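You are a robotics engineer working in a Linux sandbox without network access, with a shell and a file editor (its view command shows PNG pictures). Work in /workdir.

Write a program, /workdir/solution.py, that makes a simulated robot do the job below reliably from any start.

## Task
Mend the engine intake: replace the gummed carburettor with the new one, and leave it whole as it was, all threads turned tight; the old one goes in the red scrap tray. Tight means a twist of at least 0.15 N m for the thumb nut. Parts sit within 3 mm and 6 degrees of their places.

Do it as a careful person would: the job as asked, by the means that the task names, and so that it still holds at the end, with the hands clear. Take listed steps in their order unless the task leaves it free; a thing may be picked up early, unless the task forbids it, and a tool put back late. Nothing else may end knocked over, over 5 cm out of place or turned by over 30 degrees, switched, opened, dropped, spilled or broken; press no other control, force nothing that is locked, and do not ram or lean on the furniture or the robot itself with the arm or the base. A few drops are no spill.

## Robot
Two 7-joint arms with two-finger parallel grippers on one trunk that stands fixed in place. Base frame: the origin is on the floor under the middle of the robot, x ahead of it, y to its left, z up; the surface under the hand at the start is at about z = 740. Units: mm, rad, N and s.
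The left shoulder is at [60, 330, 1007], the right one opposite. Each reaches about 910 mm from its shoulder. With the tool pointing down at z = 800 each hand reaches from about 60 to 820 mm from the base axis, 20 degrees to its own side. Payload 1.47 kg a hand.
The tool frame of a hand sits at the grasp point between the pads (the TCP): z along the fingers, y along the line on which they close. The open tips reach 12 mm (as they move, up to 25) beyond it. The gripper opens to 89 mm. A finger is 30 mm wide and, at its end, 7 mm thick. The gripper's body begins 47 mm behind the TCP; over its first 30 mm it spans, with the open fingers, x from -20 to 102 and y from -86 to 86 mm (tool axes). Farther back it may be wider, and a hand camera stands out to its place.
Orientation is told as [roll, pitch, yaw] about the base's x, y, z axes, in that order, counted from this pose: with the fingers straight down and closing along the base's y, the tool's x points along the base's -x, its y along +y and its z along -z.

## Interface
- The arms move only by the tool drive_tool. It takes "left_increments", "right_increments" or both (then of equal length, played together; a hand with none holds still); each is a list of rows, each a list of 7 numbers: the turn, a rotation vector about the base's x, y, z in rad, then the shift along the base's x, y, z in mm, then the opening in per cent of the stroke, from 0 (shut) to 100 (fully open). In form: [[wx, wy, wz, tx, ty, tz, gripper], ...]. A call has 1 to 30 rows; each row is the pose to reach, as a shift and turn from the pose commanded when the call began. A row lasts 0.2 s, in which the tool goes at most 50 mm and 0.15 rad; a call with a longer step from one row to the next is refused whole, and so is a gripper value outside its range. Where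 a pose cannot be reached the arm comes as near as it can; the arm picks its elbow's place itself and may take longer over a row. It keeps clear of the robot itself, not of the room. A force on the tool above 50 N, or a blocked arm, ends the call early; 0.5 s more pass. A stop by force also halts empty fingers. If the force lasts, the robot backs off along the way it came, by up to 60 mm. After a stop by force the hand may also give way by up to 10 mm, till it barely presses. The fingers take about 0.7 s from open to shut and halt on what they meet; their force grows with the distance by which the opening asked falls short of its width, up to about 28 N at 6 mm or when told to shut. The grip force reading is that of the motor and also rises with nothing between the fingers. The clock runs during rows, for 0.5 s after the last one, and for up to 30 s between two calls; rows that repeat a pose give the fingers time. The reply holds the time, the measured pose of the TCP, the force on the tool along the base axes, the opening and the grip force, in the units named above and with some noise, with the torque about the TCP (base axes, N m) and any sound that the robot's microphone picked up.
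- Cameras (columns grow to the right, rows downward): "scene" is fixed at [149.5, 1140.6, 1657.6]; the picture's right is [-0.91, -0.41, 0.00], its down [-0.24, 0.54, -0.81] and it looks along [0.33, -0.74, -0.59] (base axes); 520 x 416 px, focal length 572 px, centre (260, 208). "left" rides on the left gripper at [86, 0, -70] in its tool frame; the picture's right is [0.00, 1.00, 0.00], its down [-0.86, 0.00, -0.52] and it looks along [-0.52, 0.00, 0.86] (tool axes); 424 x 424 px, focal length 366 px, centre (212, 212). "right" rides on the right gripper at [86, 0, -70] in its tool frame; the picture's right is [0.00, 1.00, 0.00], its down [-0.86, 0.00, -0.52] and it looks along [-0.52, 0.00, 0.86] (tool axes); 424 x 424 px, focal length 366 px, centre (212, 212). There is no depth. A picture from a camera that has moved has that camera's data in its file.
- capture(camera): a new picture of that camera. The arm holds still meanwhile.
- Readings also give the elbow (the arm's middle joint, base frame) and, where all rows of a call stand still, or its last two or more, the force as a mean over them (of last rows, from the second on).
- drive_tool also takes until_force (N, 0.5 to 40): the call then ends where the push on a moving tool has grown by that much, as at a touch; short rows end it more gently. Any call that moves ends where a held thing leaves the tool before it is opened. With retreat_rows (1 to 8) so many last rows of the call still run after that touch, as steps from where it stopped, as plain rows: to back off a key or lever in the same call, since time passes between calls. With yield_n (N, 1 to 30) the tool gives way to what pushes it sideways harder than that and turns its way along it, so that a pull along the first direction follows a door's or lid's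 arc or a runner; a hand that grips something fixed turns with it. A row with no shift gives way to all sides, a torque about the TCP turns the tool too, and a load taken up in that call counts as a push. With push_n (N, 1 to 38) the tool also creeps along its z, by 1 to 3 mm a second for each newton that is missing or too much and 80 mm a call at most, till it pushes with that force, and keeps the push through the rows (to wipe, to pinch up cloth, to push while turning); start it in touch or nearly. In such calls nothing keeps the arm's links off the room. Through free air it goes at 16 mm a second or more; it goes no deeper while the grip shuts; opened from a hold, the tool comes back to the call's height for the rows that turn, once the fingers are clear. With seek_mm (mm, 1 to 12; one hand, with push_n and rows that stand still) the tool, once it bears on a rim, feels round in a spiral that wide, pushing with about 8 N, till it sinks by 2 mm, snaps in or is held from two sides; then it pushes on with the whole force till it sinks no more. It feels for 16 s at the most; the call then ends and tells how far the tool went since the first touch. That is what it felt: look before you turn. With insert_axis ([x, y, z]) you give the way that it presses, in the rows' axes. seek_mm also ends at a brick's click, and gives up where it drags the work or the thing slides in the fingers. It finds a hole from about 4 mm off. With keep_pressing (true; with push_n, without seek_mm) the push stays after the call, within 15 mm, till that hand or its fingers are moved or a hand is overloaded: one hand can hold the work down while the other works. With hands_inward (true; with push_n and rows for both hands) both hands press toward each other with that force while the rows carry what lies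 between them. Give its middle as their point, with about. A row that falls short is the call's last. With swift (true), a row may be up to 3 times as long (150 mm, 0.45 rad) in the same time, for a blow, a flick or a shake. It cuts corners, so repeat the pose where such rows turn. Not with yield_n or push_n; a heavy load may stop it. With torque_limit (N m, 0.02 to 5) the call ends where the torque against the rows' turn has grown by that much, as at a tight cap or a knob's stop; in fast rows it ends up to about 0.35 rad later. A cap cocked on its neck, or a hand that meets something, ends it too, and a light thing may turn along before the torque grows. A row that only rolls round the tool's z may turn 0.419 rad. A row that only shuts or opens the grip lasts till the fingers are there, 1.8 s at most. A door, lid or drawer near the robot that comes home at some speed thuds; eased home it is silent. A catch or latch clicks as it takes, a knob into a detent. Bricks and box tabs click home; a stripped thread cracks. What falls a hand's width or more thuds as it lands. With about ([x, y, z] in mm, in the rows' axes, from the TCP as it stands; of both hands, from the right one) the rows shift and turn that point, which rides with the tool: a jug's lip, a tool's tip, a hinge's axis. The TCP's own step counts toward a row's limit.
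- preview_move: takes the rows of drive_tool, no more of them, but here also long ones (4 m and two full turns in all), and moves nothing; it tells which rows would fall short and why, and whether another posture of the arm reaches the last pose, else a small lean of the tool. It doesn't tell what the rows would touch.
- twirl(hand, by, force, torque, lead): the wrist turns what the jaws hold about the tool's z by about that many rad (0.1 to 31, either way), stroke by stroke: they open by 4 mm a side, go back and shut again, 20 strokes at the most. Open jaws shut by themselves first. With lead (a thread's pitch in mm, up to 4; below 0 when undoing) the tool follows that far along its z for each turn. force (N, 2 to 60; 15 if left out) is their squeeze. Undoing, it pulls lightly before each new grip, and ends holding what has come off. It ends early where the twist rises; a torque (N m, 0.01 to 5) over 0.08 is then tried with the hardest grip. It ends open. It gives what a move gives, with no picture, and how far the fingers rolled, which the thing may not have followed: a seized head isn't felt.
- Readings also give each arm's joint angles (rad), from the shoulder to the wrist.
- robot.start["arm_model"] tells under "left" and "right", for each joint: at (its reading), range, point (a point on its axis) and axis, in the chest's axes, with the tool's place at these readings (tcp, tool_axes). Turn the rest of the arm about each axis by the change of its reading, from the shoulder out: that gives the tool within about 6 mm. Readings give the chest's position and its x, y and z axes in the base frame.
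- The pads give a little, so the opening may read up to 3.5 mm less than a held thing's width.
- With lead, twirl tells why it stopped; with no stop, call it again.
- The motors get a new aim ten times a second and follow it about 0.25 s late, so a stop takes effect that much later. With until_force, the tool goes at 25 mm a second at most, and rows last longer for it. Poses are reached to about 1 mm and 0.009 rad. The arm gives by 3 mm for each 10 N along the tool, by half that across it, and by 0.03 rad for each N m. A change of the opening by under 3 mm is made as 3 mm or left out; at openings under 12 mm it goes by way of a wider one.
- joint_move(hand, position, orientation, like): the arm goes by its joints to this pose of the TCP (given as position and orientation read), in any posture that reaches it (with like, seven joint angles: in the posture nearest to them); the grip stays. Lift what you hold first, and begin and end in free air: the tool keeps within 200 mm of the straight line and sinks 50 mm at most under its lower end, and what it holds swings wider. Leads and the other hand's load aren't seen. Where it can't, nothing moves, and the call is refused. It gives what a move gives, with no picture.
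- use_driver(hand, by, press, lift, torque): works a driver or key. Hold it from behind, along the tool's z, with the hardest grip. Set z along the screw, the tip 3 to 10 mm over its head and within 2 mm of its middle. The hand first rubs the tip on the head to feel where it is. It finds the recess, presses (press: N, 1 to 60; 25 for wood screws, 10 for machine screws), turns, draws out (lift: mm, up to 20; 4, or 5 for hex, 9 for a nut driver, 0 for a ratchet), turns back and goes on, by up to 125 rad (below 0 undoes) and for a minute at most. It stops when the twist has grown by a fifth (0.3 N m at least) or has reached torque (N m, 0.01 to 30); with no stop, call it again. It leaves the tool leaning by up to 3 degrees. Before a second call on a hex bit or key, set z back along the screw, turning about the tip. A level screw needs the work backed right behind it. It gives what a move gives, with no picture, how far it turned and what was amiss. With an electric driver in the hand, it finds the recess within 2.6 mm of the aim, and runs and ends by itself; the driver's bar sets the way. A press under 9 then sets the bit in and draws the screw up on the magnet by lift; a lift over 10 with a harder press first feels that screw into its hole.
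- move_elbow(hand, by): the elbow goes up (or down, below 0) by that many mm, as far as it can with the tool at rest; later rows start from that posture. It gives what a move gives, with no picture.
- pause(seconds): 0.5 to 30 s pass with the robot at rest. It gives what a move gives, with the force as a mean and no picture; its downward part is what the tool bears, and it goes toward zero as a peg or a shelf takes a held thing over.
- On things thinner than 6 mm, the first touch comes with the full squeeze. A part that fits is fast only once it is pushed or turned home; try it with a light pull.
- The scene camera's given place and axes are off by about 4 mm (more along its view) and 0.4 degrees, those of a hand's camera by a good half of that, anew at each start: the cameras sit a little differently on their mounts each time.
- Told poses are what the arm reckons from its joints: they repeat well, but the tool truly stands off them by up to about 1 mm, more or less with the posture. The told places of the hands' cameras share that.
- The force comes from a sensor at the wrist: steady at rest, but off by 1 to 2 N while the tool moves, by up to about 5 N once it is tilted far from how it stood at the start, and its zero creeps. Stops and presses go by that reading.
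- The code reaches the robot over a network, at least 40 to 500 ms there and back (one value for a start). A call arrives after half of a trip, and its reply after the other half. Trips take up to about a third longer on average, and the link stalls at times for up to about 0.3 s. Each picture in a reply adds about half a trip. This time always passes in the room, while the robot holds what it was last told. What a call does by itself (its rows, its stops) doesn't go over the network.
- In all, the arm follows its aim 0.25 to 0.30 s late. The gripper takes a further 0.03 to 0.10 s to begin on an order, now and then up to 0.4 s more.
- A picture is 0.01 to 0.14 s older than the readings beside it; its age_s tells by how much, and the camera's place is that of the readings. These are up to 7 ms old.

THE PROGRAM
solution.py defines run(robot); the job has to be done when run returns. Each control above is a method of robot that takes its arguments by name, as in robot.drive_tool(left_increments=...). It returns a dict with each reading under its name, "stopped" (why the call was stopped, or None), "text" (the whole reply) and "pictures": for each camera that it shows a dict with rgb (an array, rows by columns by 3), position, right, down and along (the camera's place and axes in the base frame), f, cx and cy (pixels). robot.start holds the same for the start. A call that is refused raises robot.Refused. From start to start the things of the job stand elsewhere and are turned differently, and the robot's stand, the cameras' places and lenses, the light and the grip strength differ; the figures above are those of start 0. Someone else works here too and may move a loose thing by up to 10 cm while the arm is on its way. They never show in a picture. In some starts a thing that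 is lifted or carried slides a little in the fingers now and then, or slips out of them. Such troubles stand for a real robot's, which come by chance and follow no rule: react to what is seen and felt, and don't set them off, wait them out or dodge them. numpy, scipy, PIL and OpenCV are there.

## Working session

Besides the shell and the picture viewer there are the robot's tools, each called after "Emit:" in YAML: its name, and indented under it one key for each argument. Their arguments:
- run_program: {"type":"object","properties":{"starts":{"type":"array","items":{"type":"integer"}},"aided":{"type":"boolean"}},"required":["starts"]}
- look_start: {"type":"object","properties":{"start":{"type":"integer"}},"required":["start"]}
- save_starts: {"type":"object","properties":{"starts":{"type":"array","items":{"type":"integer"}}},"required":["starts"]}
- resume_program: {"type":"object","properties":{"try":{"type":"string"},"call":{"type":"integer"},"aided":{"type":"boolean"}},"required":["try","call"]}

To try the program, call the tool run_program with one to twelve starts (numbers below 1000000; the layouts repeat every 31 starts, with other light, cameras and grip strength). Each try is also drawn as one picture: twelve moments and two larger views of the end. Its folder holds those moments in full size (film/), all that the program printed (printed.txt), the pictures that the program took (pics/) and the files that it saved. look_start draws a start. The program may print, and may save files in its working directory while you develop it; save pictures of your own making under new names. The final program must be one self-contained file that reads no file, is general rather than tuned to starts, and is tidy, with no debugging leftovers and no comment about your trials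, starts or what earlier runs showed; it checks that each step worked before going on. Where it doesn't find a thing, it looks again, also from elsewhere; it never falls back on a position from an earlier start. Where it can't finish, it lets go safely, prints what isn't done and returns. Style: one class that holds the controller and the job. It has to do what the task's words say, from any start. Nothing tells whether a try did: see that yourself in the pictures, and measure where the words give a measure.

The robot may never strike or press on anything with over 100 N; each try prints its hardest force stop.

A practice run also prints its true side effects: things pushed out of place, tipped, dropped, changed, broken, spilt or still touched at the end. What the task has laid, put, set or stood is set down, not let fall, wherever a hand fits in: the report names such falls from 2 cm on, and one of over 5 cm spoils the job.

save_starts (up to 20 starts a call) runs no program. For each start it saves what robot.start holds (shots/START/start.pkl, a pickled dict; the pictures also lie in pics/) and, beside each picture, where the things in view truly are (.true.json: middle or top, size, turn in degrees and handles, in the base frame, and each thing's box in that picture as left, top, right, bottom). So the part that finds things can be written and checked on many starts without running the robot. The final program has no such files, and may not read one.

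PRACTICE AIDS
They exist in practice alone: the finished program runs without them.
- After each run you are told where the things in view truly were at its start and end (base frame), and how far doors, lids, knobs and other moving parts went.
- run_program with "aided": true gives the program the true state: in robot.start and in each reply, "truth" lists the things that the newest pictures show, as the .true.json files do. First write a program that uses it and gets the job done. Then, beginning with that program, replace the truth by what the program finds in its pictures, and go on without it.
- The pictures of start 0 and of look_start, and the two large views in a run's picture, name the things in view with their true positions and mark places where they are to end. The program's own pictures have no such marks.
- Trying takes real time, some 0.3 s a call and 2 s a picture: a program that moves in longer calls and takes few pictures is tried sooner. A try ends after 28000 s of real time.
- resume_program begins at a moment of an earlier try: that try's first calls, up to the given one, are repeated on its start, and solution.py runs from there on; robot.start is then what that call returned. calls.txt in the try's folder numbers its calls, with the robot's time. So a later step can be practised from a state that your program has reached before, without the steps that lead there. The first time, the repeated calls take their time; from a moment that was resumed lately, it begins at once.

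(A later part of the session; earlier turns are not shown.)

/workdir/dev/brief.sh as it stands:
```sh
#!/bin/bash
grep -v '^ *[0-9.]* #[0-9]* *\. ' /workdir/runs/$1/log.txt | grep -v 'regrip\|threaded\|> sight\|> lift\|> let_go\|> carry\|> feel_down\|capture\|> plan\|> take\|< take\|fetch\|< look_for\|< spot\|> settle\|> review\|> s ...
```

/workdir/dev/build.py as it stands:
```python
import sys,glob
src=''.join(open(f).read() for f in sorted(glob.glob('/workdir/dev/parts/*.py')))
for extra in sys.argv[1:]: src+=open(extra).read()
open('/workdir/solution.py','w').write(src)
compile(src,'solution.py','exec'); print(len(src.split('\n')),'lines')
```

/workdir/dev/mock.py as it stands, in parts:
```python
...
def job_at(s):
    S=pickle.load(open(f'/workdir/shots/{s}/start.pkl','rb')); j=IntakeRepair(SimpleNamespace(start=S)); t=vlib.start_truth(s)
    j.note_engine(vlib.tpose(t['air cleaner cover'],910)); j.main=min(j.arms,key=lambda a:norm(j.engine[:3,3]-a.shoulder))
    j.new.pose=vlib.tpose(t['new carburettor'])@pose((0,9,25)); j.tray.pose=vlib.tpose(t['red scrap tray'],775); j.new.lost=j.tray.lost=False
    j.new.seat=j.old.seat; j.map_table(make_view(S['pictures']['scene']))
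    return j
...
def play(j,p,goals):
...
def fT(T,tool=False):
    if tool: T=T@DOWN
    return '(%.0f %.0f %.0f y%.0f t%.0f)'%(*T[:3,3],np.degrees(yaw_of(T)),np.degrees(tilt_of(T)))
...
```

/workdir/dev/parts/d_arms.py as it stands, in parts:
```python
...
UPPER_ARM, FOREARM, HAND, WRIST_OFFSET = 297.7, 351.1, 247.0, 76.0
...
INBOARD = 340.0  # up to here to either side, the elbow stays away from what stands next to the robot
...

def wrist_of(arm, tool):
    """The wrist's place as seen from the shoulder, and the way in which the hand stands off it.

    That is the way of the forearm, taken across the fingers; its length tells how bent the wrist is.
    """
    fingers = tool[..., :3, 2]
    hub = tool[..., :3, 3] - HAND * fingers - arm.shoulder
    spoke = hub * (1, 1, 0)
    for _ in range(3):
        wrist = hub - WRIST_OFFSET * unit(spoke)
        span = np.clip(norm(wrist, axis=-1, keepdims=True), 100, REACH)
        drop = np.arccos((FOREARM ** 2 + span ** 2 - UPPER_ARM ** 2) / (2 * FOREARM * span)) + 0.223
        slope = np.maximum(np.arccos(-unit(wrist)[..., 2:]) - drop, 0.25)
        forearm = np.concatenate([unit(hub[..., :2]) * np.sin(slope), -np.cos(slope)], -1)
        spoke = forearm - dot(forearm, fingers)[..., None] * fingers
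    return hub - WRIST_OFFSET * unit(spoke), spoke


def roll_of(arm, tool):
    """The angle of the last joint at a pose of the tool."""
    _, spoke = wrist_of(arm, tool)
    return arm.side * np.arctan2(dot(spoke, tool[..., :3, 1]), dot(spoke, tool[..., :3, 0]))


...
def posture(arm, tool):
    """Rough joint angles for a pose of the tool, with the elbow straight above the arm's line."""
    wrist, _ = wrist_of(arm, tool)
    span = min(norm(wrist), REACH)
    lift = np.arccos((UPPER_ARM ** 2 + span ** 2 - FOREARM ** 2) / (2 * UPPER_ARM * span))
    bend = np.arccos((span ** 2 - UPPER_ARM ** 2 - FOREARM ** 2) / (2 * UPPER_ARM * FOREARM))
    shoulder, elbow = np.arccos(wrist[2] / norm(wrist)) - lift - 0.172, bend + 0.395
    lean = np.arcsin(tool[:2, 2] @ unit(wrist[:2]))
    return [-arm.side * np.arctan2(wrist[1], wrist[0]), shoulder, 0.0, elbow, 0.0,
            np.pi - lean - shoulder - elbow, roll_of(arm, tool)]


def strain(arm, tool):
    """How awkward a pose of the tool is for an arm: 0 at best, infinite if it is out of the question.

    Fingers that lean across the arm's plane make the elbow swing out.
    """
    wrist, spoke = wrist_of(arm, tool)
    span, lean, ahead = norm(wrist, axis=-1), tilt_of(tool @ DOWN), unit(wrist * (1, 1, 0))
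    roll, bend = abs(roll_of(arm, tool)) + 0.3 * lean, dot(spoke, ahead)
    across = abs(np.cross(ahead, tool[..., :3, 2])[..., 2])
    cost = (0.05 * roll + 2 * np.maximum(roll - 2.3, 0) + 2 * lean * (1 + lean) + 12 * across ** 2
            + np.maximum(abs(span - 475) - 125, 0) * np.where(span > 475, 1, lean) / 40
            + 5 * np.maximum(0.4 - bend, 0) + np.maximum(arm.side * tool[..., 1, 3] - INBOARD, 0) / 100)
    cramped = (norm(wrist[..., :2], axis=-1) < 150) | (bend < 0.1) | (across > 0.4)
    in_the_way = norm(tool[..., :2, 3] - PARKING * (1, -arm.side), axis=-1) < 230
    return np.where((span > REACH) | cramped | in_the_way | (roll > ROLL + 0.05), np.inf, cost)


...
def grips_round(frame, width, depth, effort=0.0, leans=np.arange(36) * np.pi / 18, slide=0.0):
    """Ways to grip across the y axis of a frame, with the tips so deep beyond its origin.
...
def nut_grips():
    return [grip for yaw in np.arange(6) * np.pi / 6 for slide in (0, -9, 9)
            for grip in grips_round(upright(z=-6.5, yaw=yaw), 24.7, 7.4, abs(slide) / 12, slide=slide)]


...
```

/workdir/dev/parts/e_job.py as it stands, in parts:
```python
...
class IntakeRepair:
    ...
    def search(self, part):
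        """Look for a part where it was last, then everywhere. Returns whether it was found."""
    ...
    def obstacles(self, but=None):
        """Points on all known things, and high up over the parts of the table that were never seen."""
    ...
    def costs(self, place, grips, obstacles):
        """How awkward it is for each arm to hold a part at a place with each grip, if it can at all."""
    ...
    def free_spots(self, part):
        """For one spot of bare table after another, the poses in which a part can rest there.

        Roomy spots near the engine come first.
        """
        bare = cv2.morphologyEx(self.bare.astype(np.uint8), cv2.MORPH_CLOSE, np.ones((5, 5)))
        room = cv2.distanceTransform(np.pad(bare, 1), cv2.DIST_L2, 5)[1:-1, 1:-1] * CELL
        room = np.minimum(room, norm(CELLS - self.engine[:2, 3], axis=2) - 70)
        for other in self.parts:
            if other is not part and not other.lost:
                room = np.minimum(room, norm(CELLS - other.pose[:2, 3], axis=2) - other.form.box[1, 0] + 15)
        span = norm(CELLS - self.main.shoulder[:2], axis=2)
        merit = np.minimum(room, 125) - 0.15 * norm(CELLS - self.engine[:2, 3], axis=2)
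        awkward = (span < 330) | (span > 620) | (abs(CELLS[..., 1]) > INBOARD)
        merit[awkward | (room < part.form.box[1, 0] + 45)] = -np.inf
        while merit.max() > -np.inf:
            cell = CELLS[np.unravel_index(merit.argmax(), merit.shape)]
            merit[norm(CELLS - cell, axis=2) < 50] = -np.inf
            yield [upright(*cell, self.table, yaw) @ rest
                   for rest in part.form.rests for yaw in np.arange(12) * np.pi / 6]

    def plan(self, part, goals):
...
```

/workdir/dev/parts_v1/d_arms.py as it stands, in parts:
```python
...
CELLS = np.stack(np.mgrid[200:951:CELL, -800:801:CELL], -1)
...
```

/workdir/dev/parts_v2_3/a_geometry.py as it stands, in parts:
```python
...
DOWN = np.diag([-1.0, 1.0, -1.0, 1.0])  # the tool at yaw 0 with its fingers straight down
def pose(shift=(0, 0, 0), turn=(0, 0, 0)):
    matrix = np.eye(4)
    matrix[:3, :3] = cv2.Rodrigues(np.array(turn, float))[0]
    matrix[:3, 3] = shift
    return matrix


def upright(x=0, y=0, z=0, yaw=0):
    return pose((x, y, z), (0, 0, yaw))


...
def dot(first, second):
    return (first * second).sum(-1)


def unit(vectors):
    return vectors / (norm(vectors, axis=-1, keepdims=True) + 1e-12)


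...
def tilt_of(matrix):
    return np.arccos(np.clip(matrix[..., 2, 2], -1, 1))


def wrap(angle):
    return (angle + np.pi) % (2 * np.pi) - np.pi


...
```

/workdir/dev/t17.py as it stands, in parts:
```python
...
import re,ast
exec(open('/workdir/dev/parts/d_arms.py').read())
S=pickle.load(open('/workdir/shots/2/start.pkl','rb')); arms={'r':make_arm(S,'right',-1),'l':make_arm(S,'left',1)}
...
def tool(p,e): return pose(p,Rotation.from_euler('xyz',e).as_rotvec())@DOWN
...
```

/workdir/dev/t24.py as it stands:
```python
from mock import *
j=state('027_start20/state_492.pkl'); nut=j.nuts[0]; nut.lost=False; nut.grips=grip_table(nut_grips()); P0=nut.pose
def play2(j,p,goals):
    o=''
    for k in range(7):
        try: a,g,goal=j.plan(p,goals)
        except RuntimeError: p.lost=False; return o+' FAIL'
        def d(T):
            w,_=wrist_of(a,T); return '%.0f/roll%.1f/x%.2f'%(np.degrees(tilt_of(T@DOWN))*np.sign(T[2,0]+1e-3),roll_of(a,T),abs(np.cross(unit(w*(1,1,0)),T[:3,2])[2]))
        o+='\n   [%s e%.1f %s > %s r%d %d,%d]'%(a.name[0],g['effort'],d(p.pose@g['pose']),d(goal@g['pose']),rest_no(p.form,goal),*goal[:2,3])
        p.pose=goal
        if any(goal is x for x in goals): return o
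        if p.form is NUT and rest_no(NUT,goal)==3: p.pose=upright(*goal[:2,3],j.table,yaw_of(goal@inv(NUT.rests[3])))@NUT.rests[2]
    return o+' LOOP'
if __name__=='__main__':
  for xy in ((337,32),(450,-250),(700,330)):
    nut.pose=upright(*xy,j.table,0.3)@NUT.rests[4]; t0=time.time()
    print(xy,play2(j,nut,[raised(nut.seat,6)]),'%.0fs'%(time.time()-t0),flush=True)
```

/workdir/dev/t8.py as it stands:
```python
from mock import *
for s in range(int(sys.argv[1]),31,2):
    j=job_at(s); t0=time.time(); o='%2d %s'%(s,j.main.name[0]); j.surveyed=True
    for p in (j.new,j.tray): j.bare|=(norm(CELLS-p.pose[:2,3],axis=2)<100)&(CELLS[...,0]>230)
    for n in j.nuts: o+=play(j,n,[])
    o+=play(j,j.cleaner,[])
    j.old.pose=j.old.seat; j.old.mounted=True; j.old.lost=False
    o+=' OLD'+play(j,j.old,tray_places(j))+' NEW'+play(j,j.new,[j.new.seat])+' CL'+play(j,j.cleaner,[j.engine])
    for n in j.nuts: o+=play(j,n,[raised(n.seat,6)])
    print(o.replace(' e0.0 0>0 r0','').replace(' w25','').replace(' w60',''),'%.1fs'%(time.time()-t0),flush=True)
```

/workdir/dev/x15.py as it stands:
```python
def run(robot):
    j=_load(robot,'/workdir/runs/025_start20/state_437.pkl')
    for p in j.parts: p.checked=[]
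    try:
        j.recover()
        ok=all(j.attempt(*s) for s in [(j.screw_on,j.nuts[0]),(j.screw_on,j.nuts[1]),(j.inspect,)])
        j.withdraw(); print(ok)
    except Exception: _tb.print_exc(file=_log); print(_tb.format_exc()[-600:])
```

```bash
cd /workdir/dev && cat > t26.py <<'E'
from mock import *
j=job_at(0); R=[]
for run in sorted(glob.glob('/workdir/runs/02[1-7]_*')):
    for l in open(run+'/log.txt'):
        m=re.search(r' \. (drive|joint) (\w) \d+ .*?\[(.*?)\] \[(.*?)\] F .* q (\S+) (\S+)',l)
        if not m: continue
        try: p=np.array(eval(m[3])); o=np.array(eval(m[4]))
        except Exception: continue
        a=j.arms[m[2]=='r']; T=pose(p,Rotation.from_euler('xyz',o).as_rotvec())@DOWN
        lean=tilt_of(T@DOWN)
        if lean<0.12: continue
        f=T[:3,2]; hub=p-HAND*f-a.shoulder; sp=unit(hub-dot(hub,f)*f)
        r2=a.side*np.arctan2(sp@T[:3,1],sp@T[:3,0]); ah=unit(hub*(1,1,0)); n=unit(np.cross(hub,f))
        R.append((np.degrees(np.arcsin(f@ah)),np.cross(ah,f)[2]*a.side,n[2],float(m[5]),wrap(roll_of(a,T)-float(m[6])),wrap(r2-float(m[6])),m[1]=='joint',norm(hub)))
R=np.array(R); _,i=np.unique(np.c_[(R[:,0]/8).round(),(R[:,1]/0.12).round(),R[:,6]],axis=0,return_index=True)
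print('out_lean across plane_tilt q3 err_old err_new joint hub'); print(R[i])
print(np.abs(R[:,4:6]).mean(0),np.abs(R[:,4:6]).max(0))
E
python3 t26.py
```

```text
out_lean across plane_tilt q3 err_old err_new joint hub
[[-13.95  -0.87  -0.87   1.19  -0.61  -0.08   0.   633.91]
 [-18.97  -0.12  -0.13   0.03  -0.01   0.05   0.   690.61]
 [-18.74  -0.12  -0.14   0.03  -0.     0.05   1.   690.26]
 [-15.22  -0.05  -0.05   0.61  -0.17  -0.15   1.   703.1 ]
 [ -7.19  -0.7   -0.7    1.03  -0.64  -0.07   0.   567.62]
 [ -4.12  -0.5   -0.5    0.59  -0.26   0.1    0.   618.83]
 [ -7.24  -0.06  -0.06   0.04  -0.01   0.01   1.   699.64]
 [ -7.36  -0.06  -0.06   0.04  -0.01   0.02   0.   693.42]
 [ -9.65  -0.06  -0.06   0.04  -0.01   0.02   1.   698.16]
 [ -7.94   0.48   0.49  -0.21   0.09  -0.23   0.   636.6 ]
 [ -7.93   0.48   0.5   -0.2    0.04  -0.2    1.   679.38]
 [  1.12  -0.7   -0.7    1.21  -1.1   -0.3    0.   457.91]
 [  1.71  -0.66  -0.63   1.75  -0.73  -0.14   1.   509.43]
 [ -3.08  -0.57  -0.57   0.93  -0.51  -0.03   0.   579.41]
 [  0.13  -0.5   -0.5    0.87  -0.47   0.04   0.   535.92]
 [ -2.77  -0.34   0.34  -0.26  -0.02   0.39   0.   441.75]
 [ -2.61  -0.34   0.34  -0.27  -0.04   0.27   1.   510.34]
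 [ -2.28  -0.18  -0.19   0.16  -0.04   0.05   0.   671.86]
 [ -2.34  -0.18  -0.18   0.16  -0.04   0.05   1.   671.88]
 [ -3.8   -0.16  -0.16   0.59  -0.28  -0.16   0.   635.67]
 [ -0.84   0.15  -0.15   0.14   0.05  -0.15   0.   601.04]
 [ -1.26   0.16  -0.16   0.14   0.05  -0.17   1.   600.83]
 [  1.14   0.77  -0.77   0.74   0.03  -0.89   0.   336.  ]
 [  1.16   0.77  -0.7    0.5    0.2   -0.56   1.   385.91]
 [  4.81  -0.61  -0.61   0.8   -0.43   0.21   0.   543.23]
 [  9.99  -0.28  -0.28   0.5   -0.31  -0.01   0.   597.85]
 [  7.97  -0.11   0.1    0.07  -0.04   0.02   0.   691.01]
 [  8.04  -0.1    0.1    0.11  -0.03   0.01   1.   708.74]
 [  9.54  -0.04   0.04   0.06  -0.03  -0.     0.   693.06]
 [  9.56  -0.04   0.03   0.06  -0.02  -0.     1.   708.74]
 [  9.35   0.13   0.13   0.07  -0.02  -0.09   0.   681.29]
 [  9.     0.08   0.07  -0.07   0.02  -0.01   1.   708.29]
 [  4.93   0.34   0.33  -0.2    0.1   -0.11   0.   675.39]
 [  4.84   0.34   0.32  -0.2    0.05  -0.07   1.   708.56]
 [ 13.89  -0.44  -0.45   0.95  -0.89  -0.22   0.   515.77]
 [ 15.89  -0.15   0.15  -0.18   0.05   0.26   0.   563.01]
 [ 18.54  -0.13  -0.11  -0.04  -0.02   0.11   1.   551.79]
 [ 19.79  -0.03  -0.03   0.06  -0.04  -0.01   0.   678.73]
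 [ 19.79  -0.03  -0.03   0.05  -0.02  -0.     1.   711.19]
 [ 12.41   0.11   0.11  -0.27   0.15   0.03   0.   603.91]
 [ 18.92   0.11  -0.11  -0.06   0.02  -0.03   1.   710.57]
 [ 13.98   0.24   0.24  -0.51   0.34   0.08   0.   614.1 ]
 [ 13.59   0.24  -0.23  -0.08   0.03  -0.07   1.   711.61]
 [ 20.11   0.    -0.    -0.27   0.14   0.14   0.   679.46]
 [ 29.33   0.1    0.11  -0.07   0.05  -0.03   0.   702.1 ]
 [ 29.19   0.1    0.1   -0.07   0.03  -0.02   1.   709.57]
 [ 41.01  -0.09  -0.1    1.4   -1.13  -0.81   0.   577.85]
 [ 39.89   0.03   0.04  -0.03   0.05  -0.01   0.   678.56]
 [ 39.77   0.03   0.03  -0.03   0.01  -0.01   1.   705.87]
 [ 41.9    0.11   0.13   0.22  -0.09  -0.49   0.   611.78]
 [ 39.14   0.32   0.41  -0.34   0.35  -0.13   0.   675.18]
 [ 39.04   0.32   0.33  -0.26   0.14  -0.07   1.   704.02]]
[0.17 0.12] [1.14 0.99]
```

```bash
cd /workdir/dev && cat > t26.py <<'E'
from mock import *
j=job_at(0); R=[]; cs=(0,0.2,0.35,0.5,0.7,1.0)
for run in sorted(glob.glob('/workdir/runs/02[1-7]_*')):
    for l in open(run+'/log.txt'):
        m=re.search(r' \. (drive|joint) (\w) \d+ .*?\[(.*?)\] \[(.*?)\] F .* q (\S+) (\S+)',l)
        if not m: continue
        try: p=np.array(eval(m[3])); o=np.array(eval(m[4]))
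        except Exception: continue
        a=j.arms[m[2]=='r']; T=pose(p,Rotation.from_euler('xyz',o).as_rotvec())@DOWN
        lean=tilt_of(T@DOWN)
        if lean<0.12: continue
        f=T[:3,2]; hub=p-HAND*f-a.shoulder; ah=unit(hub*(1,1,0)); e=[]
        for c in cs:
            d=ah-(0,0,c); sp=unit(d-dot(d,f)*f); e.append(wrap(a.side*np.arctan2(sp@T[:3,1],sp@T[:3,0])-float(m[6])))
        R.append((np.degrees(np.arcsin(f@ah)),np.cross(ah,f)[2]*a.side,float(m[5]),m[1]=='joint',wrap(roll_of(a,T)-float(m[6])),*e))
R=np.array(R); R=R[(abs(R[:,1])<0.45)&(abs(R[:,2])<1)]; _,i=np.unique(np.c_[(R[:,0]/8).round(),(R[:,1]/0.12).round(),R[:,3]],axis=0,return_index=True)
print(cs); print(np.abs(R[i,4:]).mean(0),np.abs(R[i,4:]).max(0))
E
python3 t26.py
```

```text
(0, 0.2, 0.35, 0.5, 0.7, 1.0)
[0.1  0.08 0.09 0.11 0.13 0.17 0.26] [0.89 0.46 0.42 0.41 0.49 0.71 1.17]
```

```bash
cd /workdir/dev && python3 - <<'E'
def sub(f,a,b):
    s=open('parts/'+f).read(); assert s.count(a)==1,(f,a,s.count(a)); open('parts/'+f,'w').write(s.replace(a,b))
s=open('parts/d_arms.py').read()
a=s.index('def wrist_of'); b=s.index('def roll_of')
sub('d_arms.py',s[a:b],'''def wrist_of(arm, tool):
    """The wrist's place as seen from the shoulder, and the way in which the hand stands off it."""
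    fingers = tool[..., :3, 2]
    hub = tool[..., :3, 3] - HAND * fingers - arm.shoulder
    outward = hub * (1, 1, 0)
    spoke = unit(outward - dot(outward, fingers)[..., None] * fingers)
    return hub - WRIST_OFFSET * spoke, spoke


''')
sub('d_arms.py','''    wrist, spoke = wrist_of(arm, tool)
    span, lean, ahead = norm(wrist, axis=-1), tilt_of(tool @ DOWN), unit(wrist * (1, 1, 0))
    roll, bend = abs(roll_of(arm, tool)) + 0.3 * lean, dot(spoke, ahead)
    across = abs(np.cross(ahead, tool[..., :3, 2])[..., 2])
''','''    wrist, _ = wrist_of(arm, tool)
    span, lean = norm(wrist, axis=-1), tilt_of(tool @ DOWN)
    roll = abs(roll_of(arm, tool)) + 0.3 * lean
    across = abs(np.cross(unit(wrist * (1, 1, 0)), tool[..., :3, 2])[..., 2])
''')
sub('d_arms.py','''            + np.maximum(abs(span - 475) - 125, 0) * np.where(span > 475, 1, lean) / 40
            + 5 * np.maximum(0.4 - bend, 0) + np.maximum(arm.side * tool[..., 1, 3] - INBOARD, 0) / 100)
    cramped = (norm(wrist[..., :2], axis=-1) < 150) | (bend < 0.1) | (across > 0.4)
''','''            + np.maximum(span - 600, 0) / 40 + np.maximum(400 - span, 0) * lean / 30
            + np.maximum(arm.side * tool[..., 1, 3] - INBOARD, 0) / 100)
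    cramped = (norm(wrist[..., :2], axis=-1) < 150 + 120 * lean) | (across > 0.4)
''')
sub('d_arms.py','''    return [grip for yaw in np.arange(6) * np.pi / 6 for slide in (0, -9, 9)
            for grip in grips_round(upright(z=-6.5, yaw=yaw), 24.7, 7.4, abs(slide) / 12, slide=slide)]
''','''    """Across the head; and, to turn the nut over, with the corners or the very tips of the fingers."""
    ways = [*product(np.arange(6) * np.pi / 6, (7.4,), (0,), (0,)),
            *product((0,), (7.4,), (0.5,), (-6, 6)), *product((0,), (2.5,), (1.5,), (-3, 0, 3))]
    return [grip for yaw, depth, effort, slide in ways
            for grip in grips_round(upright(z=-6.5, yaw=yaw), 24.7, depth, effort, slide=slide)]
''')
E
cat > t27.py <<'E'
from t24 import *
j=job_at(int(sys.argv[1])); j.surveyed=True; print('main',j.main.name,fT(j.engine))
for p in (j.new,j.tray): j.bare|=(norm(CELLS-p.pose[:2,3],axis=2)<100)&(CELLS[...,0]>230)
xy=next(j.free_spots(j.new))[0][:2,3]+(30,-20)
for r in (1,2,3,5):
    j.new.pose=upright(*xy,j.table,0.8*r)@j.new.form.rests[r]; t0=time.time()
    print('carb rest',r,xy,play2(j,j.new,[j.new.seat]),'%.0fs'%(time.time()-t0),flush=True)
E
(timeout 550 python3 t27.py 5 > /tmp/a0.txt 2>&1 &); timeout 550 python3 t24.py; sleep 45; cat /tmp/a0.txt
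```

```text
(337, 32) 
   [r e1.5 -20/roll0.5/x0.17 > 48/roll-0.2/x0.09 r3 380,120]
   [r e0.0 -20/roll-0.1/x0.03 > 30/roll-0.1/x0.06 r1 380,120]
   [r e0.0 -20/roll-0.1/x0.03 > 20/roll-0.1/x0.04 r0 380,120]
   [l e0.0 0/roll-0.5/x0.00 > 0/roll-0.0/x0.00 r0 570,53] 13s
(450, -250) 
   [r e1.5 -30/roll-0.1/x0.03 > 38/roll-0.2/x0.08 r3 380,120]
   [r e0.0 -20/roll-0.1/x0.03 > 30/roll-0.1/x0.06 r1 380,120]
   [r e0.0 -20/roll-0.1/x0.03 > 20/roll-0.1/x0.04 r0 380,120]
   [l e0.0 0/roll-0.5/x0.00 > 0/roll-0.0/x0.00 r0 570,53] 23s
(700, 330) 
   [l e0.0 0/roll-0.7/x0.00 > 0/roll0.6/x0.00 r4 380,120]
   [r e1.5 -20/roll-0.1/x0.03 > 48/roll-0.2/x0.09 r3 380,120]
   [r e0.0 -20/roll-0.1/x0.03 > 30/roll-0.1/x0.06 r1 380,120]
   [r e0.0 -20/roll-0.1/x0.03 > 20/roll-0.1/x0.04 r0 380,120]
   [l e0.0 0/roll-0.5/x0.00 > 0/roll-0.0/x0.00 r0 570,53] 32s
main right (670 -120 910 y-90 t0)
carb rest 1 [ 510. -190.]  FAIL 16s
carb rest 2 [ 510. -190.]  FAIL 24s
carb rest 3 [ 510. -190.]  FAIL 29s
carb rest 5 [ 510. -190.]  FAIL 23s
```

```bash
cd /workdir/dev && cat > t25.py <<'E'
from mock import *
j=job_at(int(sys.argv[1])); j.surveyed=True; print('main',j.main.name,fT(j.engine))
for p in (j.new,j.tray): j.bare|=(norm(CELLS-p.pose[:2,3],axis=2)<100)&(CELLS[...,0]>230)
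p=j.new; ob=j.obstacles(but=p); print(len(p.grips),[np.degrees(tilt_of(r)).round() for r in p.form.rests])
print([tuple(s[0][:2,3].round().tolist()) for s in j.free_spots(p)])
for k,stops in zip(range(1),j.free_spots(p)):
    print('spot',stops[0][:2,3])
    for r in range(7):
        cs=np.array([j.costs(s,p.grips,ob) for s in stops[12*r:12*r+12]])
        T=np.array(stops[12*r:12*r+12])[:,None]@p.grips['pose']
        til=(np.degrees(tilt_of(T@DOWN))*np.sign(T[...,2,0]+1e-4)/10).round()*10
        for a in (0,1):
            m=cs[:,a]; print('  rest',r,a,{int(t):round(float(m[til==t].min()),1) for t in sorted(set(til[m<np.inf]))})
E
python3 t25.py 5
```

```text
main right (670 -120 910 y-90 t0)
438 [np.float64(0.0), np.float64(180.0), np.float64(90.0), np.float64(90.0), np.float64(90.0), np.float64(90.0), np.float64(90.0)]
[(480.0, -170.0), (480.0, -70.0), (470.0, -120.0), (500.0, -10.0), (490.0, -220.0), (520.0, 40.0), (630.0, -340.0), (510.0, -280.0), (580.0, -330.0), (450.0, -30.0), (430.0, -150.0), (430.0, -90.0), (440.0, -200.0), (470.0, 30.0), (460.0, -260.0), (530.0, -330.0), (510.0, 90.0), (470.0, -310.0), (400.0, -50.0), (420.0, 10.0), (410.0, -240.0), (460.0, 80.0), (420.0, -290.0), (390.0, -120.0), (410.0, 60.0), (390.0, -180.0), (470.0, 130.0), (430.0, -340.0), (420.0, 110.0), (430.0, 160.0), (530.0, -190.0), (530.0, -50.0), (560.0, -280.0), (520.0, -140.0), (610.0, -290.0), (370.0, -10.0), (360.0, -80.0), (360.0, 40.0), (390.0, 190.0), (380.0, 140.0), (370.0, 90.0)]
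spot [ 480. -170.]
  rest 0 0 {-40: 8.6, -30: 3.5, -20: 2.0, -10: 0.8, 0: 0.0, 10: 0.4, 20: 1.0, 30: 1.7, 40: 3.3, 50: 4.3}
  rest 0 1 {-30: 4.4, -20: 2.0, -10: 0.4, 0: 0.0, 10: 0.8, 20: 2.0, 30: 3.7, 40: 6.5, 50: 9.3, 60: 13.5}
  rest 1 0 {-40: 8.6, -30: 3.9, -20: 2.7, -10: 1.5, 0: 0.7, 10: 1.1, 20: 1.7, 30: 2.4, 40: 3.3, 50: 4.3}
  rest 1 1 {-30: 6.7, -20: 2.7, -10: 1.1, 0: 0.7, 10: 1.5, 20: 2.8, 30: 4.8, 40: 6.5, 50: 9.3, 60: 13.5}
  rest 2 0 {-40: 5.0, -30: 3.9, -20: 2.7, -10: 1.2, 0: 0.7, 10: 1.1, 20: 1.7, 30: 2.4, 40: 3.3, 50: 4.3, 60: 7.6}
  rest 2 1 {-50: 8.9, -40: 4.3, -30: 3.3, -20: 1.7, -10: 1.2, 0: 0.7, 10: 1.4, 20: 2.6, 30: 4.0, 40: 5.3, 50: 6.4, 60: 7.4, 70: 8.8}
  rest 3 0 {-40: 7.2, -30: 4.2, -20: 2.8, -10: 1.5, 0: 1.1, 10: 1.3, 20: 1.9, 30: 2.6, 40: 3.4, 50: 5.0}
  rest 3 1 {-40: 4.1, -30: 3.1, -20: 2.2, -10: 1.3, 0: 1.1, 10: 1.6, 20: 2.9, 30: 4.1, 40: 5.1, 50: 6.2, 60: 7.2, 70: 8.5}
  rest 4 0 {-40: 6.3, -30: 4.2, -20: 2.7, -10: 1.4, 0: 1.1, 10: 1.4, 20: 1.9, 30: 2.7, 40: 3.5, 50: 4.6}
  rest 4 1 {-40: 4.5, -30: 3.4, -20: 2.4, -10: 1.3, 0: 1.1, 10: 1.6, 20: 2.8, 30: 4.1, 40: 5.4, 50: 6.6, 60: 7.6}
  rest 5 0 {-40: 6.4, -30: 4.4, -20: 2.9, -10: 1.5, 0: 1.0, 10: 1.4, 20: 2.0, 30: 2.7, 40: 3.6, 50: 4.7}
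  rest 5 1 {-40: 4.4, -30: 3.3, -20: 2.4, -10: 1.4, 0: 1.0, 10: 1.7, 20: 3.0, 30: 4.2, 40: 5.4, 50: 6.5, 60: 7.5, 70: 10.3}
  rest 6 0 {-30: 4.4, -20: 2.9, -10: 1.6, 0: 1.0, 10: 1.4, 20: 1.9, 30: 2.6, 40: 3.5, 50: 4.8}
  rest 6 1 {-40: 5.9, -30: 3.2, -20: 2.3, -10: 1.4, 0: 1.0, 10: 1.7, 20: 3.0, 30: 4.2, 40: 5.3, 50: 6.3, 60: 7.3}
```

```bash
cd /workdir/dev && cat > t27.py <<'E'
from t24 import *
j=job_at(int(sys.argv[1])); j.surveyed=True; print('main',j.main.name,fT(j.engine))
for p in (j.new,j.tray): j.bare|=(norm(CELLS-p.pose[:2,3],axis=2)<100)&(CELLS[...,0]>230)
for n in (*j.nuts,j.cleaner): play(j,n,[])
xy=(j.engine[:2,3]+j.new.pose[:2,3])/2; xy=min((s[0][:2,3] for s in j.free_spots(j.new)),key=lambda c:norm(c-xy))
for r in (1,2,3,5):
    j.new.pose=upright(*xy,j.table,0.8*r)@j.new.form.rests[r]; t0=time.time()
    print('carb rest',r,xy,play2(j,j.new,[j.new.seat]),'%.0fs'%(time.time()-t0),flush=True)
E
(timeout 550 python3 t27.py 5 > /tmp/a0.txt 2>&1 &); timeout 550 python3 t27.py 20; sleep 30; cat /tmp/a0.txt
```

```text
main left (570 80 910 y-90 t0)
carb rest 1 [660. 280.] 
   [l e0.7 -20/roll2.3/x0.24 > 70/roll-2.1/x0.39 r2 470,210]
   [r e2.0 -40/roll-2.5/x0.29 > 50/roll0.6/x0.28 r0 610,290]
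   [l e0.0 0/roll-2.5/x0.00 > 0/roll0.5/x0.00 r0 570,80] 3s
carb rest 2 [660. 280.] 
   [l e0.7 0/roll0.1/x0.00 > 0/roll0.7/x0.00 r2 570,260]
   [l e0.7 -40/roll0.7/x0.31 > 50/roll0.2/x0.08 r0 660,280]
   [l e0.0 0/roll0.1/x0.00 > 0/roll-2.7/x0.00 r0 570,80] 2s
carb rest 3 [660. 280.] 
   [l e1.0 -28/roll2.3/x0.32 > 40/roll0.1/x0.03 r2 660,280]
   [l e0.7 0/roll1.6/x0.00 > 0/roll-0.4/x0.00 r2 660,280]
   [l e0.7 -40/roll2.5/x0.32 > 50/roll0.2/x0.08 r0 660,280]
   [l e0.0 0/roll0.1/x0.00 > 0/roll-2.7/x0.00 r0 570,80] 4s
carb rest 5 [660. 280.] 
   [l e1.0 1/roll1.0/x0.01 > 1/roll-0.4/x0.00 r5 660,280]
   [l e1.0 51/roll-0.8/x0.38 > -32/roll0.2/x0.07 r3 570,260]
   [l e1.0 48/roll0.4/x0.17 > -20/roll1.1/x0.29 r2 660,280]
   [l e0.7 -40/roll2.5/x0.32 > 50/roll0.2/x0.08 r0 660,280]
   [l e0.0 0/roll0.1/x0.00 > 0/roll-2.7/x0.00 r0 570,80] 5s
main right (670 -120 910 y-90 t0)
carb rest 1 [550.  40.] 
   [l e0.7 50/roll-0.5/x0.22 > -40/roll0.5/x0.22 r2 520,80]
   [l e0.7 -30/roll-2.5/x0.27 > 60/roll-2.5/x0.28 r0 470,80]
   [r e0.0 0/roll0.8/x0.00 > 0/roll0.3/x0.00 r0 670,-120] 3s
carb rest 2 [550.  40.] 
   [l e0.7 -30/roll0.5/x0.23 > 60/roll-2.5/x0.28 r0 470,80]
   [r e0.0 0/roll0.8/x0.00 > 0/roll0.3/x0.00 r0 670,-120] 2s
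carb rest 3 [550.  40.] 
   [r e1.0 -8/roll-1.7/x0.14 > 60/roll-2.5/x0.27 r2 410,-270]
   [r e0.0 60/roll2.3/x0.39 > -30/roll0.1/x0.06 r0 410,-270]
   [r e0.0 0/roll0.2/x0.00 > 0/roll0.3/x0.00 r0 670,-120] 3s
carb rest 5 [550.  40.] 
   [r e1.0 51/roll-0.5/x0.24 > -32/roll-0.8/x0.32 r3 410,-270]
   [r e1.0 -8/roll2.1/x0.12 > 60/roll-2.5/x0.27 r2 410,-270]
   [r e0.0 60/roll2.3/x0.39 > -30/roll0.1/x0.06 r0 410,-270]
   [r e0.0 0/roll0.2/x0.00 > 0/roll0.3/x0.00 r0 670,-120] 5s
```

```bash
cd /workdir/dev && python3 - <<'E'
def sub(f,a,b):
    s=open('parts/'+f).read(); assert s.count(a)==1,(f,a,s.count(a)); open('parts/'+f,'w').write(s.replace(a,b))
sub('d_arms.py','12 * across ** 2','30 * across ** 2')
sub('e_job.py','''            yield [upright(*cell, self.table, yaw) @ rest
                   for rest in part.form.rests for yaw in np.arange(12) * np.pi / 6]
''','''            headings = [np.arctan2(*(cell - arm.shoulder[:2])[::-1]) for arm in self.arms]
            yield [upright(*cell, self.table, heading + yaw) @ rest
                   for rest, heading, yaw in product(part.form.rests, headings, np.arange(8) * np.pi / 4)]
''')
E
(timeout 550 python3 t27.py 5 > /tmp/a0.txt 2>&1 &); timeout 550 python3 t27.py 20; timeout 300 python3 t24.py; cat /tmp/a0.txt
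```

```text
main left (570 80 910 y-90 t0)
carb rest 1 [660. 280.] 
   [l e0.7 -20/roll2.3/x0.24 > 70/roll-2.1/x0.38 r2 470,210]
   [r e2.0 -40/roll-2.5/x0.31 > 50/roll0.3/x0.12 r0 610,290]
   [l e0.0 0/roll-2.4/x0.00 > 0/roll0.5/x0.00 r0 570,80] 4s
carb rest 2 [660. 280.] 
   [l e2.0 -20/roll0.1/x0.03 > 70/roll-2.5/x0.19 r0 470,210]
   [l e0.0 0/roll0.4/x0.00 > 0/roll0.5/x0.00 r0 570,80] 2s
carb rest 3 [660. 280.] 
   [l e1.0 28/roll-0.8/x0.32 > -40/roll-0.7/x0.34 r2 640,330]
   [l e0.7 -40/roll0.8/x0.37 > 50/roll-0.0/x0.00 r0 660,280]
   [l e0.0 0/roll-0.0/x0.00 > 0/roll-2.7/x0.00 r0 570,80] 3s
carb rest 5 [660. 280.] 
   [l e1.0 -1/roll-2.2/x0.01 > -1/roll0.2/x0.00 r5 570,260]
   [l e1.0 -41/roll0.2/x0.07 > 42/roll-0.1/x0.04 r3 610,290]
   [l e1.0 -28/roll-0.0/x0.02 > 40/roll2.4/x0.34 r2 640,330]
   [l e0.7 -40/roll0.8/x0.37 > 50/roll-0.0/x0.00 r0 660,280]
   [l e0.0 0/roll-0.0/x0.00 > 0/roll-2.7/x0.00 r0 570,80] 7s
(337, 32) 
   [r e1.5 -20/roll0.5/x0.17 > 48/roll0.0/x0.00 r3 380,120]
   [r e0.0 -20/roll0.0/x0.00 > 30/roll0.0/x0.00 r1 380,120]
   [r e0.0 -20/roll0.0/x0.00 > 20/roll0.0/x0.00 r0 380,120]
   [l e0.0 0/roll-0.0/x0.00 > 0/roll0.5/x0.00 r0 570,53] 17s
(450, -250) 
   [r e1.5 -30/roll-0.1/x0.03 > 38/roll0.0/x0.00 r3 380,120]
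   [r e0.0 -20/roll0.0/x0.00 > 30/roll0.0/x0.00 r1 380,120]
   [r e0.0 -20/roll0.0/x0.00 > 20/roll0.0/x0.00 r0 380,120]
   [l e0.0 0/roll-0.0/x0.00 > 0/roll0.5/x0.00 r0 570,53] 24s
(700, 330) 
   [l e1.5 -10/roll0.3/x0.05 > 58/roll2.3/x0.35 r3 380,120]
   [r e0.0 -20/roll-0.8/x0.22 > 30/roll0.0/x0.00 r1 380,120]
   [r e0.0 -20/roll0.0/x0.00 > 20/roll0.0/x0.00 r0 380,120]
   [l e0.0 0/roll-0.0/x0.00 > 0/roll0.5/x0.00 r0 570,53] 18s
main right (670 -120 910 y-90 t0)
carb rest 1 [550.  40.] 
   [l e0.7 50/roll-0.5/x0.22 > -40/roll0.4/x0.20 r2 520,80]
   [l e0.7 -30/roll-2.5/x0.24 > 60/roll-2.5/x0.28 r0 470,80]
   [r e0.0 0/roll0.8/x0.00 > 0/roll0.3/x0.00 r0 670,-120] 4s
carb rest 2 [550.  40.] 
   [l e0.7 -30/roll0.5/x0.23 > 60/roll-2.5/x0.28 r0 470,80]
   [r e0.0 0/roll0.8/x0.00 > 0/roll0.3/x0.00 r0 670,-120] 2s
carb rest 3 [550.  40.] 
   [r e1.0 -8/roll-1.7/x0.14 > 60/roll-2.4/x0.31 r2 410,-270]
   [r e0.0 60/roll2.3/x0.35 > -30/roll0.0/x0.00 r0 410,-270]
   [r e0.0 0/roll0.0/x0.00 > 0/roll0.3/x0.00 r0 670,-120] 4s
carb rest 5 [550.  40.] 
   [r e1.0 41/roll-0.4/x0.20 > -42/roll0.6/x0.29 r3 410,-270]
   [r e6.0 60/roll2.2/x0.36 > -30/roll0.3/x0.12 r0 410,-270]
   [r e0.0 0/roll1.6/x0.00 > 0/roll0.3/x0.00 r0 670,-120] 4s
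```

```bash
cd /workdir/dev && sed -i 's/    for p in j.parts: p.checked=\[\]/    for p in j.parts: p.checked=[]\n    for p in j.nuts: p.grips=grip_table(nut_grips())/' x15.py && python3 build.py hook.py x15.py; (timeout 900 python3 t8.py 0 > /tmp/t8_0.txt 2>&1; timeout 900 python3 t8.py 1 > /tmp/t8_1.txt 2>&1 ) > /dev/null 2>&1 &
```

```text
1644 lines
```

Emit:
resume_program:
  try: "025_start20"
  call: 437

```text
start 20: the program ran to its end; ended at 1874 s after 650 calls; force stops 0; side effects: ci nut on the floor; picture: runs/028_start20/film.png
truly, at the start (base frame, mm): heat insulator middle [570.0, 80.0, 809.0], turned -90.0 degrees; new carburettor middle [709.0, 229.0, 765.0], turned -30.0 degrees; filter base middle [570.0, 80.0, 874.0], turned -90.0 degrees; air cleaner cover middle [570.0, 80.0, 891.0], turned -90.0 degrees; thumb nut middle [570.0, 107.0, 919.0], turned -90.0 degrees; thumb nut middle [570.0, 53.0, 919.0], turned -90.0 degrees; gummed carburettor middle [561.0, 80.0, 841.0], turned -90.0 degrees; red scrap tray top [436.0, 361.0, 744.0], turned -60.0 degrees
truly, at the end (base frame, mm): heat insulator middle [570.0, 80.0, 809.0], turned -90.0 degrees; new carburettor middle [562.0, 80.0, 841.0], turned -90.0 degrees; filter base middle [570.0, 80.0, 874.0], turned -90.0 degrees; air cleaner cover middle [570.0, 80.0, 891.0], turned -90.0 degrees; thumb nut middle [389.0, -9.0, 749.0], turned -54.0 degrees; gummed carburettor middle [439.0, 366.0, 769.0], turned -58.0 degrees; red scrap tray top [436.0, 361.0, 744.0], turned -60.0 degrees; scrap tray middle [436.0, 361.0, 757.0], turned -60.0 degrees
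Trouble: no hand can take the first thumb nut where it has to go.
Trouble: no hand can take the first thumb nut where it has to go.
Giving up: the first thumb nut is nowhere to be seen.
False
```

```bash
cd /workdir; dev/brief.sh 028_start20 220 | head -60
```

```text
   0.0 #437 > recover
 762.8 #439  > search first nut
 762.8 #439   > look_for first nut (571.1 80.9 928.1 y89.8 t0.0) 60 2
 767.9 #444     ~ cand first nut 0.8s
 767.9 #444    < sight False (492.3 82.1 932.8 y58.9 t0.4) 
 773.2 #448     ~ cand first nut 0.7s
 773.2 #448    < sight False (492.3 82.1 932.8 y58.9 t0.4) 
 776.8 #452    ~ cand first nut (618.9 -5.5 757.9 y-95.3 t40.1)0.39/0 (520.1 -12.7 751.3 y-93.5 t111.7)0.35/0 (509.1 153.6 752.8 y178.1 t90.0)0.34/0 (507.4 2.4 752.0 y-177.9 t90.0)0.32/0 2.5s
 776.8 #452    > look_for first nut (618.9 -5.5 757.9 y-95.3 t40.1)
 783.9 #456      ~ cand first nut (631.7 -1.3 752.3 y8.1 t90.0)0.38/0 (620.3 -0.3 739.8 y172.9 t180.0)0.34/0 (617.4 2.1 752.9 y176.7 t90.0)0.32/0 (631.8 2.5 752.2 y3.1 t90.0)0.31/0 0.6s
 783.9 #456     < sight False (492.3 82.1 932.8 y58.9 t0.4) 
 783.9 #456    > look_for first nut (520.1 -12.7 751.3 y-93.5 t111.7)
 797.1 #462      ~ cand first nut (515.7 -2.2 758.0 y-174.4 t40.1)0.34/0 (522.4 -11.3 750.8 y-89.2 t111.7)0.33/0 (521.3 -0.3 757.6 y7.8 t0.0)0.33/0 (519.4 -11.8 758.3 y-103.9 t40.1)0.32/0 0.5s
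 797.1 #462     < sight False (492.3 82.1 932.8 y58.9 t0.4) 
 797.1 #462   > look_at_scene
 804.7 #465   < look_at_scene view
 804.7 #465    ~ cand first nut (892.0 757.4 758.4 y56.7 t40.1)0.44/0 (893.9 757.8 758.2 y-3.6 t0.0)0.41/0 (366.7 347.0 758.1 y-10.4 t0.0)0.40/0 (893.2 760.0 758.5 y74.8 t40.1)0.39/0 1.2s
 804.7 #465    > look_for first nut (892.0 757.4 758.4 y56.7 t40.1)
 811.6 #469      ~ cand first nut (879.0 775.4 758.0 y-6.1 t0.0)0.23/0 (859.1 780.1 740.3 y-90.0 t180.0)0.21/0 (860.5 780.4 740.1 y-90.0 t180.0)0.20/0 (870.8 780.6 739.8 y-90.0 t180.0)0.20/0 0.2s
 811.6 #469     < sight False (492.3 82.1 932.8 y58.9 t0.4) 
 811.6 #469    > look_for first nut (366.7 347.0 758.1 y-10.4 t0.0)
 819.4 #474      ~ cand first nut (388.8 329.6 758.2 y45.4 t40.1)0.05/0 (403.5 303.8 758.1 y21.9 t40.1)0.05/0 (368.4 348.4 758.0 y-171.1 t40.1)0.05/0 (359.8 372.8 751.0 y129.6 t111.7)0.05/0 0.2s
 819.4 #474     < sight False (492.3 82.1 932.8 y58.9 t0.4) 
 824.8 #479    ~ cand first nut (389.8 317.6 751.0 y-151.6 t111.7)0.32/0 (522.3 -10.8 750.9 y-82.2 t111.7)0.32/0 (515.7 -4.5 757.9 y-145.3 t40.1)0.30/0 (382.5 328.0 750.8 y-150.0 t111.7)0.27/0 1.4s
 832.1 #484    ~ cand first nut (574.8 -2.0 751.5 y-79.6 t111.7)0.39/0 (524.2 1.9 752.3 y1.5 t90.0)0.34/0 (508.1 5.5 752.6 y-178.4 t90.0)0.31/0 (194.2 -394.5 751.3 y-40.4 t111.7)0.28/0 1.1s
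 832.1 #484    > look_for first nut (574.8 -2.0 751.5 y-79.6 t111.7)
 841.5 #489      ~ cand first nut (620.4 -1.3 745.8 y0.0 t180.0)0.44/0 (619.9 -7.6 764.1 y-110.3 t40.1)0.35/0 (617.1 -2.4 756.8 y176.6 t111.7)0.34/0 (618.4 -12.2 757.4 y-89.3 t111.7)0.27/0 0.3s
 841.5 #489     < sight True (620.9 5.0 731.8 y-170.9 t168.7) 
 841.5 #489  < search True
 841.5 #489 > screw_on first nut
 841.5 #489  > start_nut first nut
 841.5 #489      > survey
 841.5 #489       > look_at_scene
 846.2 #492       < look_at_scene view
 884.8 #525      !! plan no hand can take the first nut where it has to go
 884.8 #525     !! take no hand can take the first nut where it has to go
 884.8 #525   !! start_nut no hand can take the first nut where it has to go
 884.8 #525  !! screw_on no hand can take the first nut where it has to go
 884.8 #525 > recover
 886.5 #527  > search first nut
 893.8 #532    ~ cand first nut (521.1 153.7 758.5 y7.3 t90.0)0.38/0 (606.4 153.1 763.9 y-6.2 t40.1)0.31/0 (520.8 -11.8 758.7 y-90.4 t90.0)0.30/0 (657.3 -31.0 757.1 y-159.3 t111.7)0.29/0 1.4s
 893.8 #532    > look_for first nut (521.1 153.7 758.5 y7.3 t90.0)
 904.5 #536      ~ cand first nut (535.0 173.3 757.1 y89.4 t111.7)0.29/0 (516.2 173.6 757.8 y89.7 t111.7)0.29/0 (559.8 173.3 757.2 y89.3 t111.7)0.26/0 (549.8 173.3 757.1 y89.5 t111.7)0.24/0 0.3s
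 904.5 #536     < sight False (620.9 5.0 731.8 y-170.9 t168.7) 
 904.5 #536   > look_at_scene
 911.9 #539   < look_at_scene view
 911.9 #539    ~ cand first nut (894.0 758.0 758.2 y-1.8 t0.0)0.43/0 (892.2 757.9 758.4 y59.8 t40.1)0.42/0 (893.1 759.9 758.5 y74.6 t40.1)0.39/0 (566.4 760.9 758.5 y86.2 t40.1)0.32/0 1.2s
 911.9 #539    > look_for first nut (894.0 758.0 758.2 y-1.8 t0.0)
 919.0 #543      ~ cand first nut (879.6 775.9 757.8 y-11.9 t0.0)0.22/0 (860.8 780.5 740.0 y-90.0 t180.0)0.22/0 (867.6 780.7 740.0 y-90.0 t180.0)0.21/0 (883.5 779.9 740.4 y-90.0 t180.0)0.21/0 0.2s
 919.0 #543     < sight False (620.9 5.0 731.8 y-170.9 t168.7) 
 926.2 #548    ~ cand first nut (521.4 159.9 739.5 y90.0 t180.0)0.49/0 (521.4 159.9 739.5 y90.0 t180.0)0.49/0 (704.8 -35.6 758.6 y0.3 t0.0)0.44/0 (693.4 -29.1 758.2 y12.8 t0.0)0.42/0 0.8s
 926.2 #548    > look_for first nut (704.8 -35.6 758.6 y0.3 t0.0)
 937.7 #553      ~ cand first nut (710.0 2.4 739.7 y0.0 t180.0)0.36/0 (710.3 -0.1 758.2 y-22.4 t0.0)0.35/0 (700.7 -10.4 758.0 y14.1 t0.0)0.35/0 (700.9 -16.5 757.3 y6.7 t0.0)0.32/0 0.2s
 937.7 #553     < sight False (620.9 5.0 731.8 y-170.9 t168.7) 
 937.7 #553    > look_for first nut (994.8 53.1 757.9 y-0.3 t0.0)
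 953.9 #559      ~ cand first nut 0.0s
 953.9 #559     < sight False (620.9 5.0 731.8 y-170.9 t168.7) 
 966.9 #565    ~ cand first nut (695.7 -245.3 751.4 y-174.4 t111.7)0.35/0 (696.1 -251.3 751.5 y-177.3 t111.7)0.33/0 (568.6 -11.1 751.3 y-92.2 t111.7)0.31/0 (694.6 -213.7 751.3 y-175.3 t111.7)0.29/0 0.6s
 966.9 #565    > look_for first nut (695.7 -245.3 751.4 y-174.4 t111.7)
 975.0 #569      ~ cand first nut (738.3 -215.8 758.4 y-6.5 t0.0)0.25/0 (741.7 -223.6 740.0 y137.8 t180.0)0.24/0 (717.0 -239.8 757.8 y10.6 t0.0)0.23/0 (737.0 -208.3 758.0 y-5.8 t0.0)0.22/0 0.5s
```

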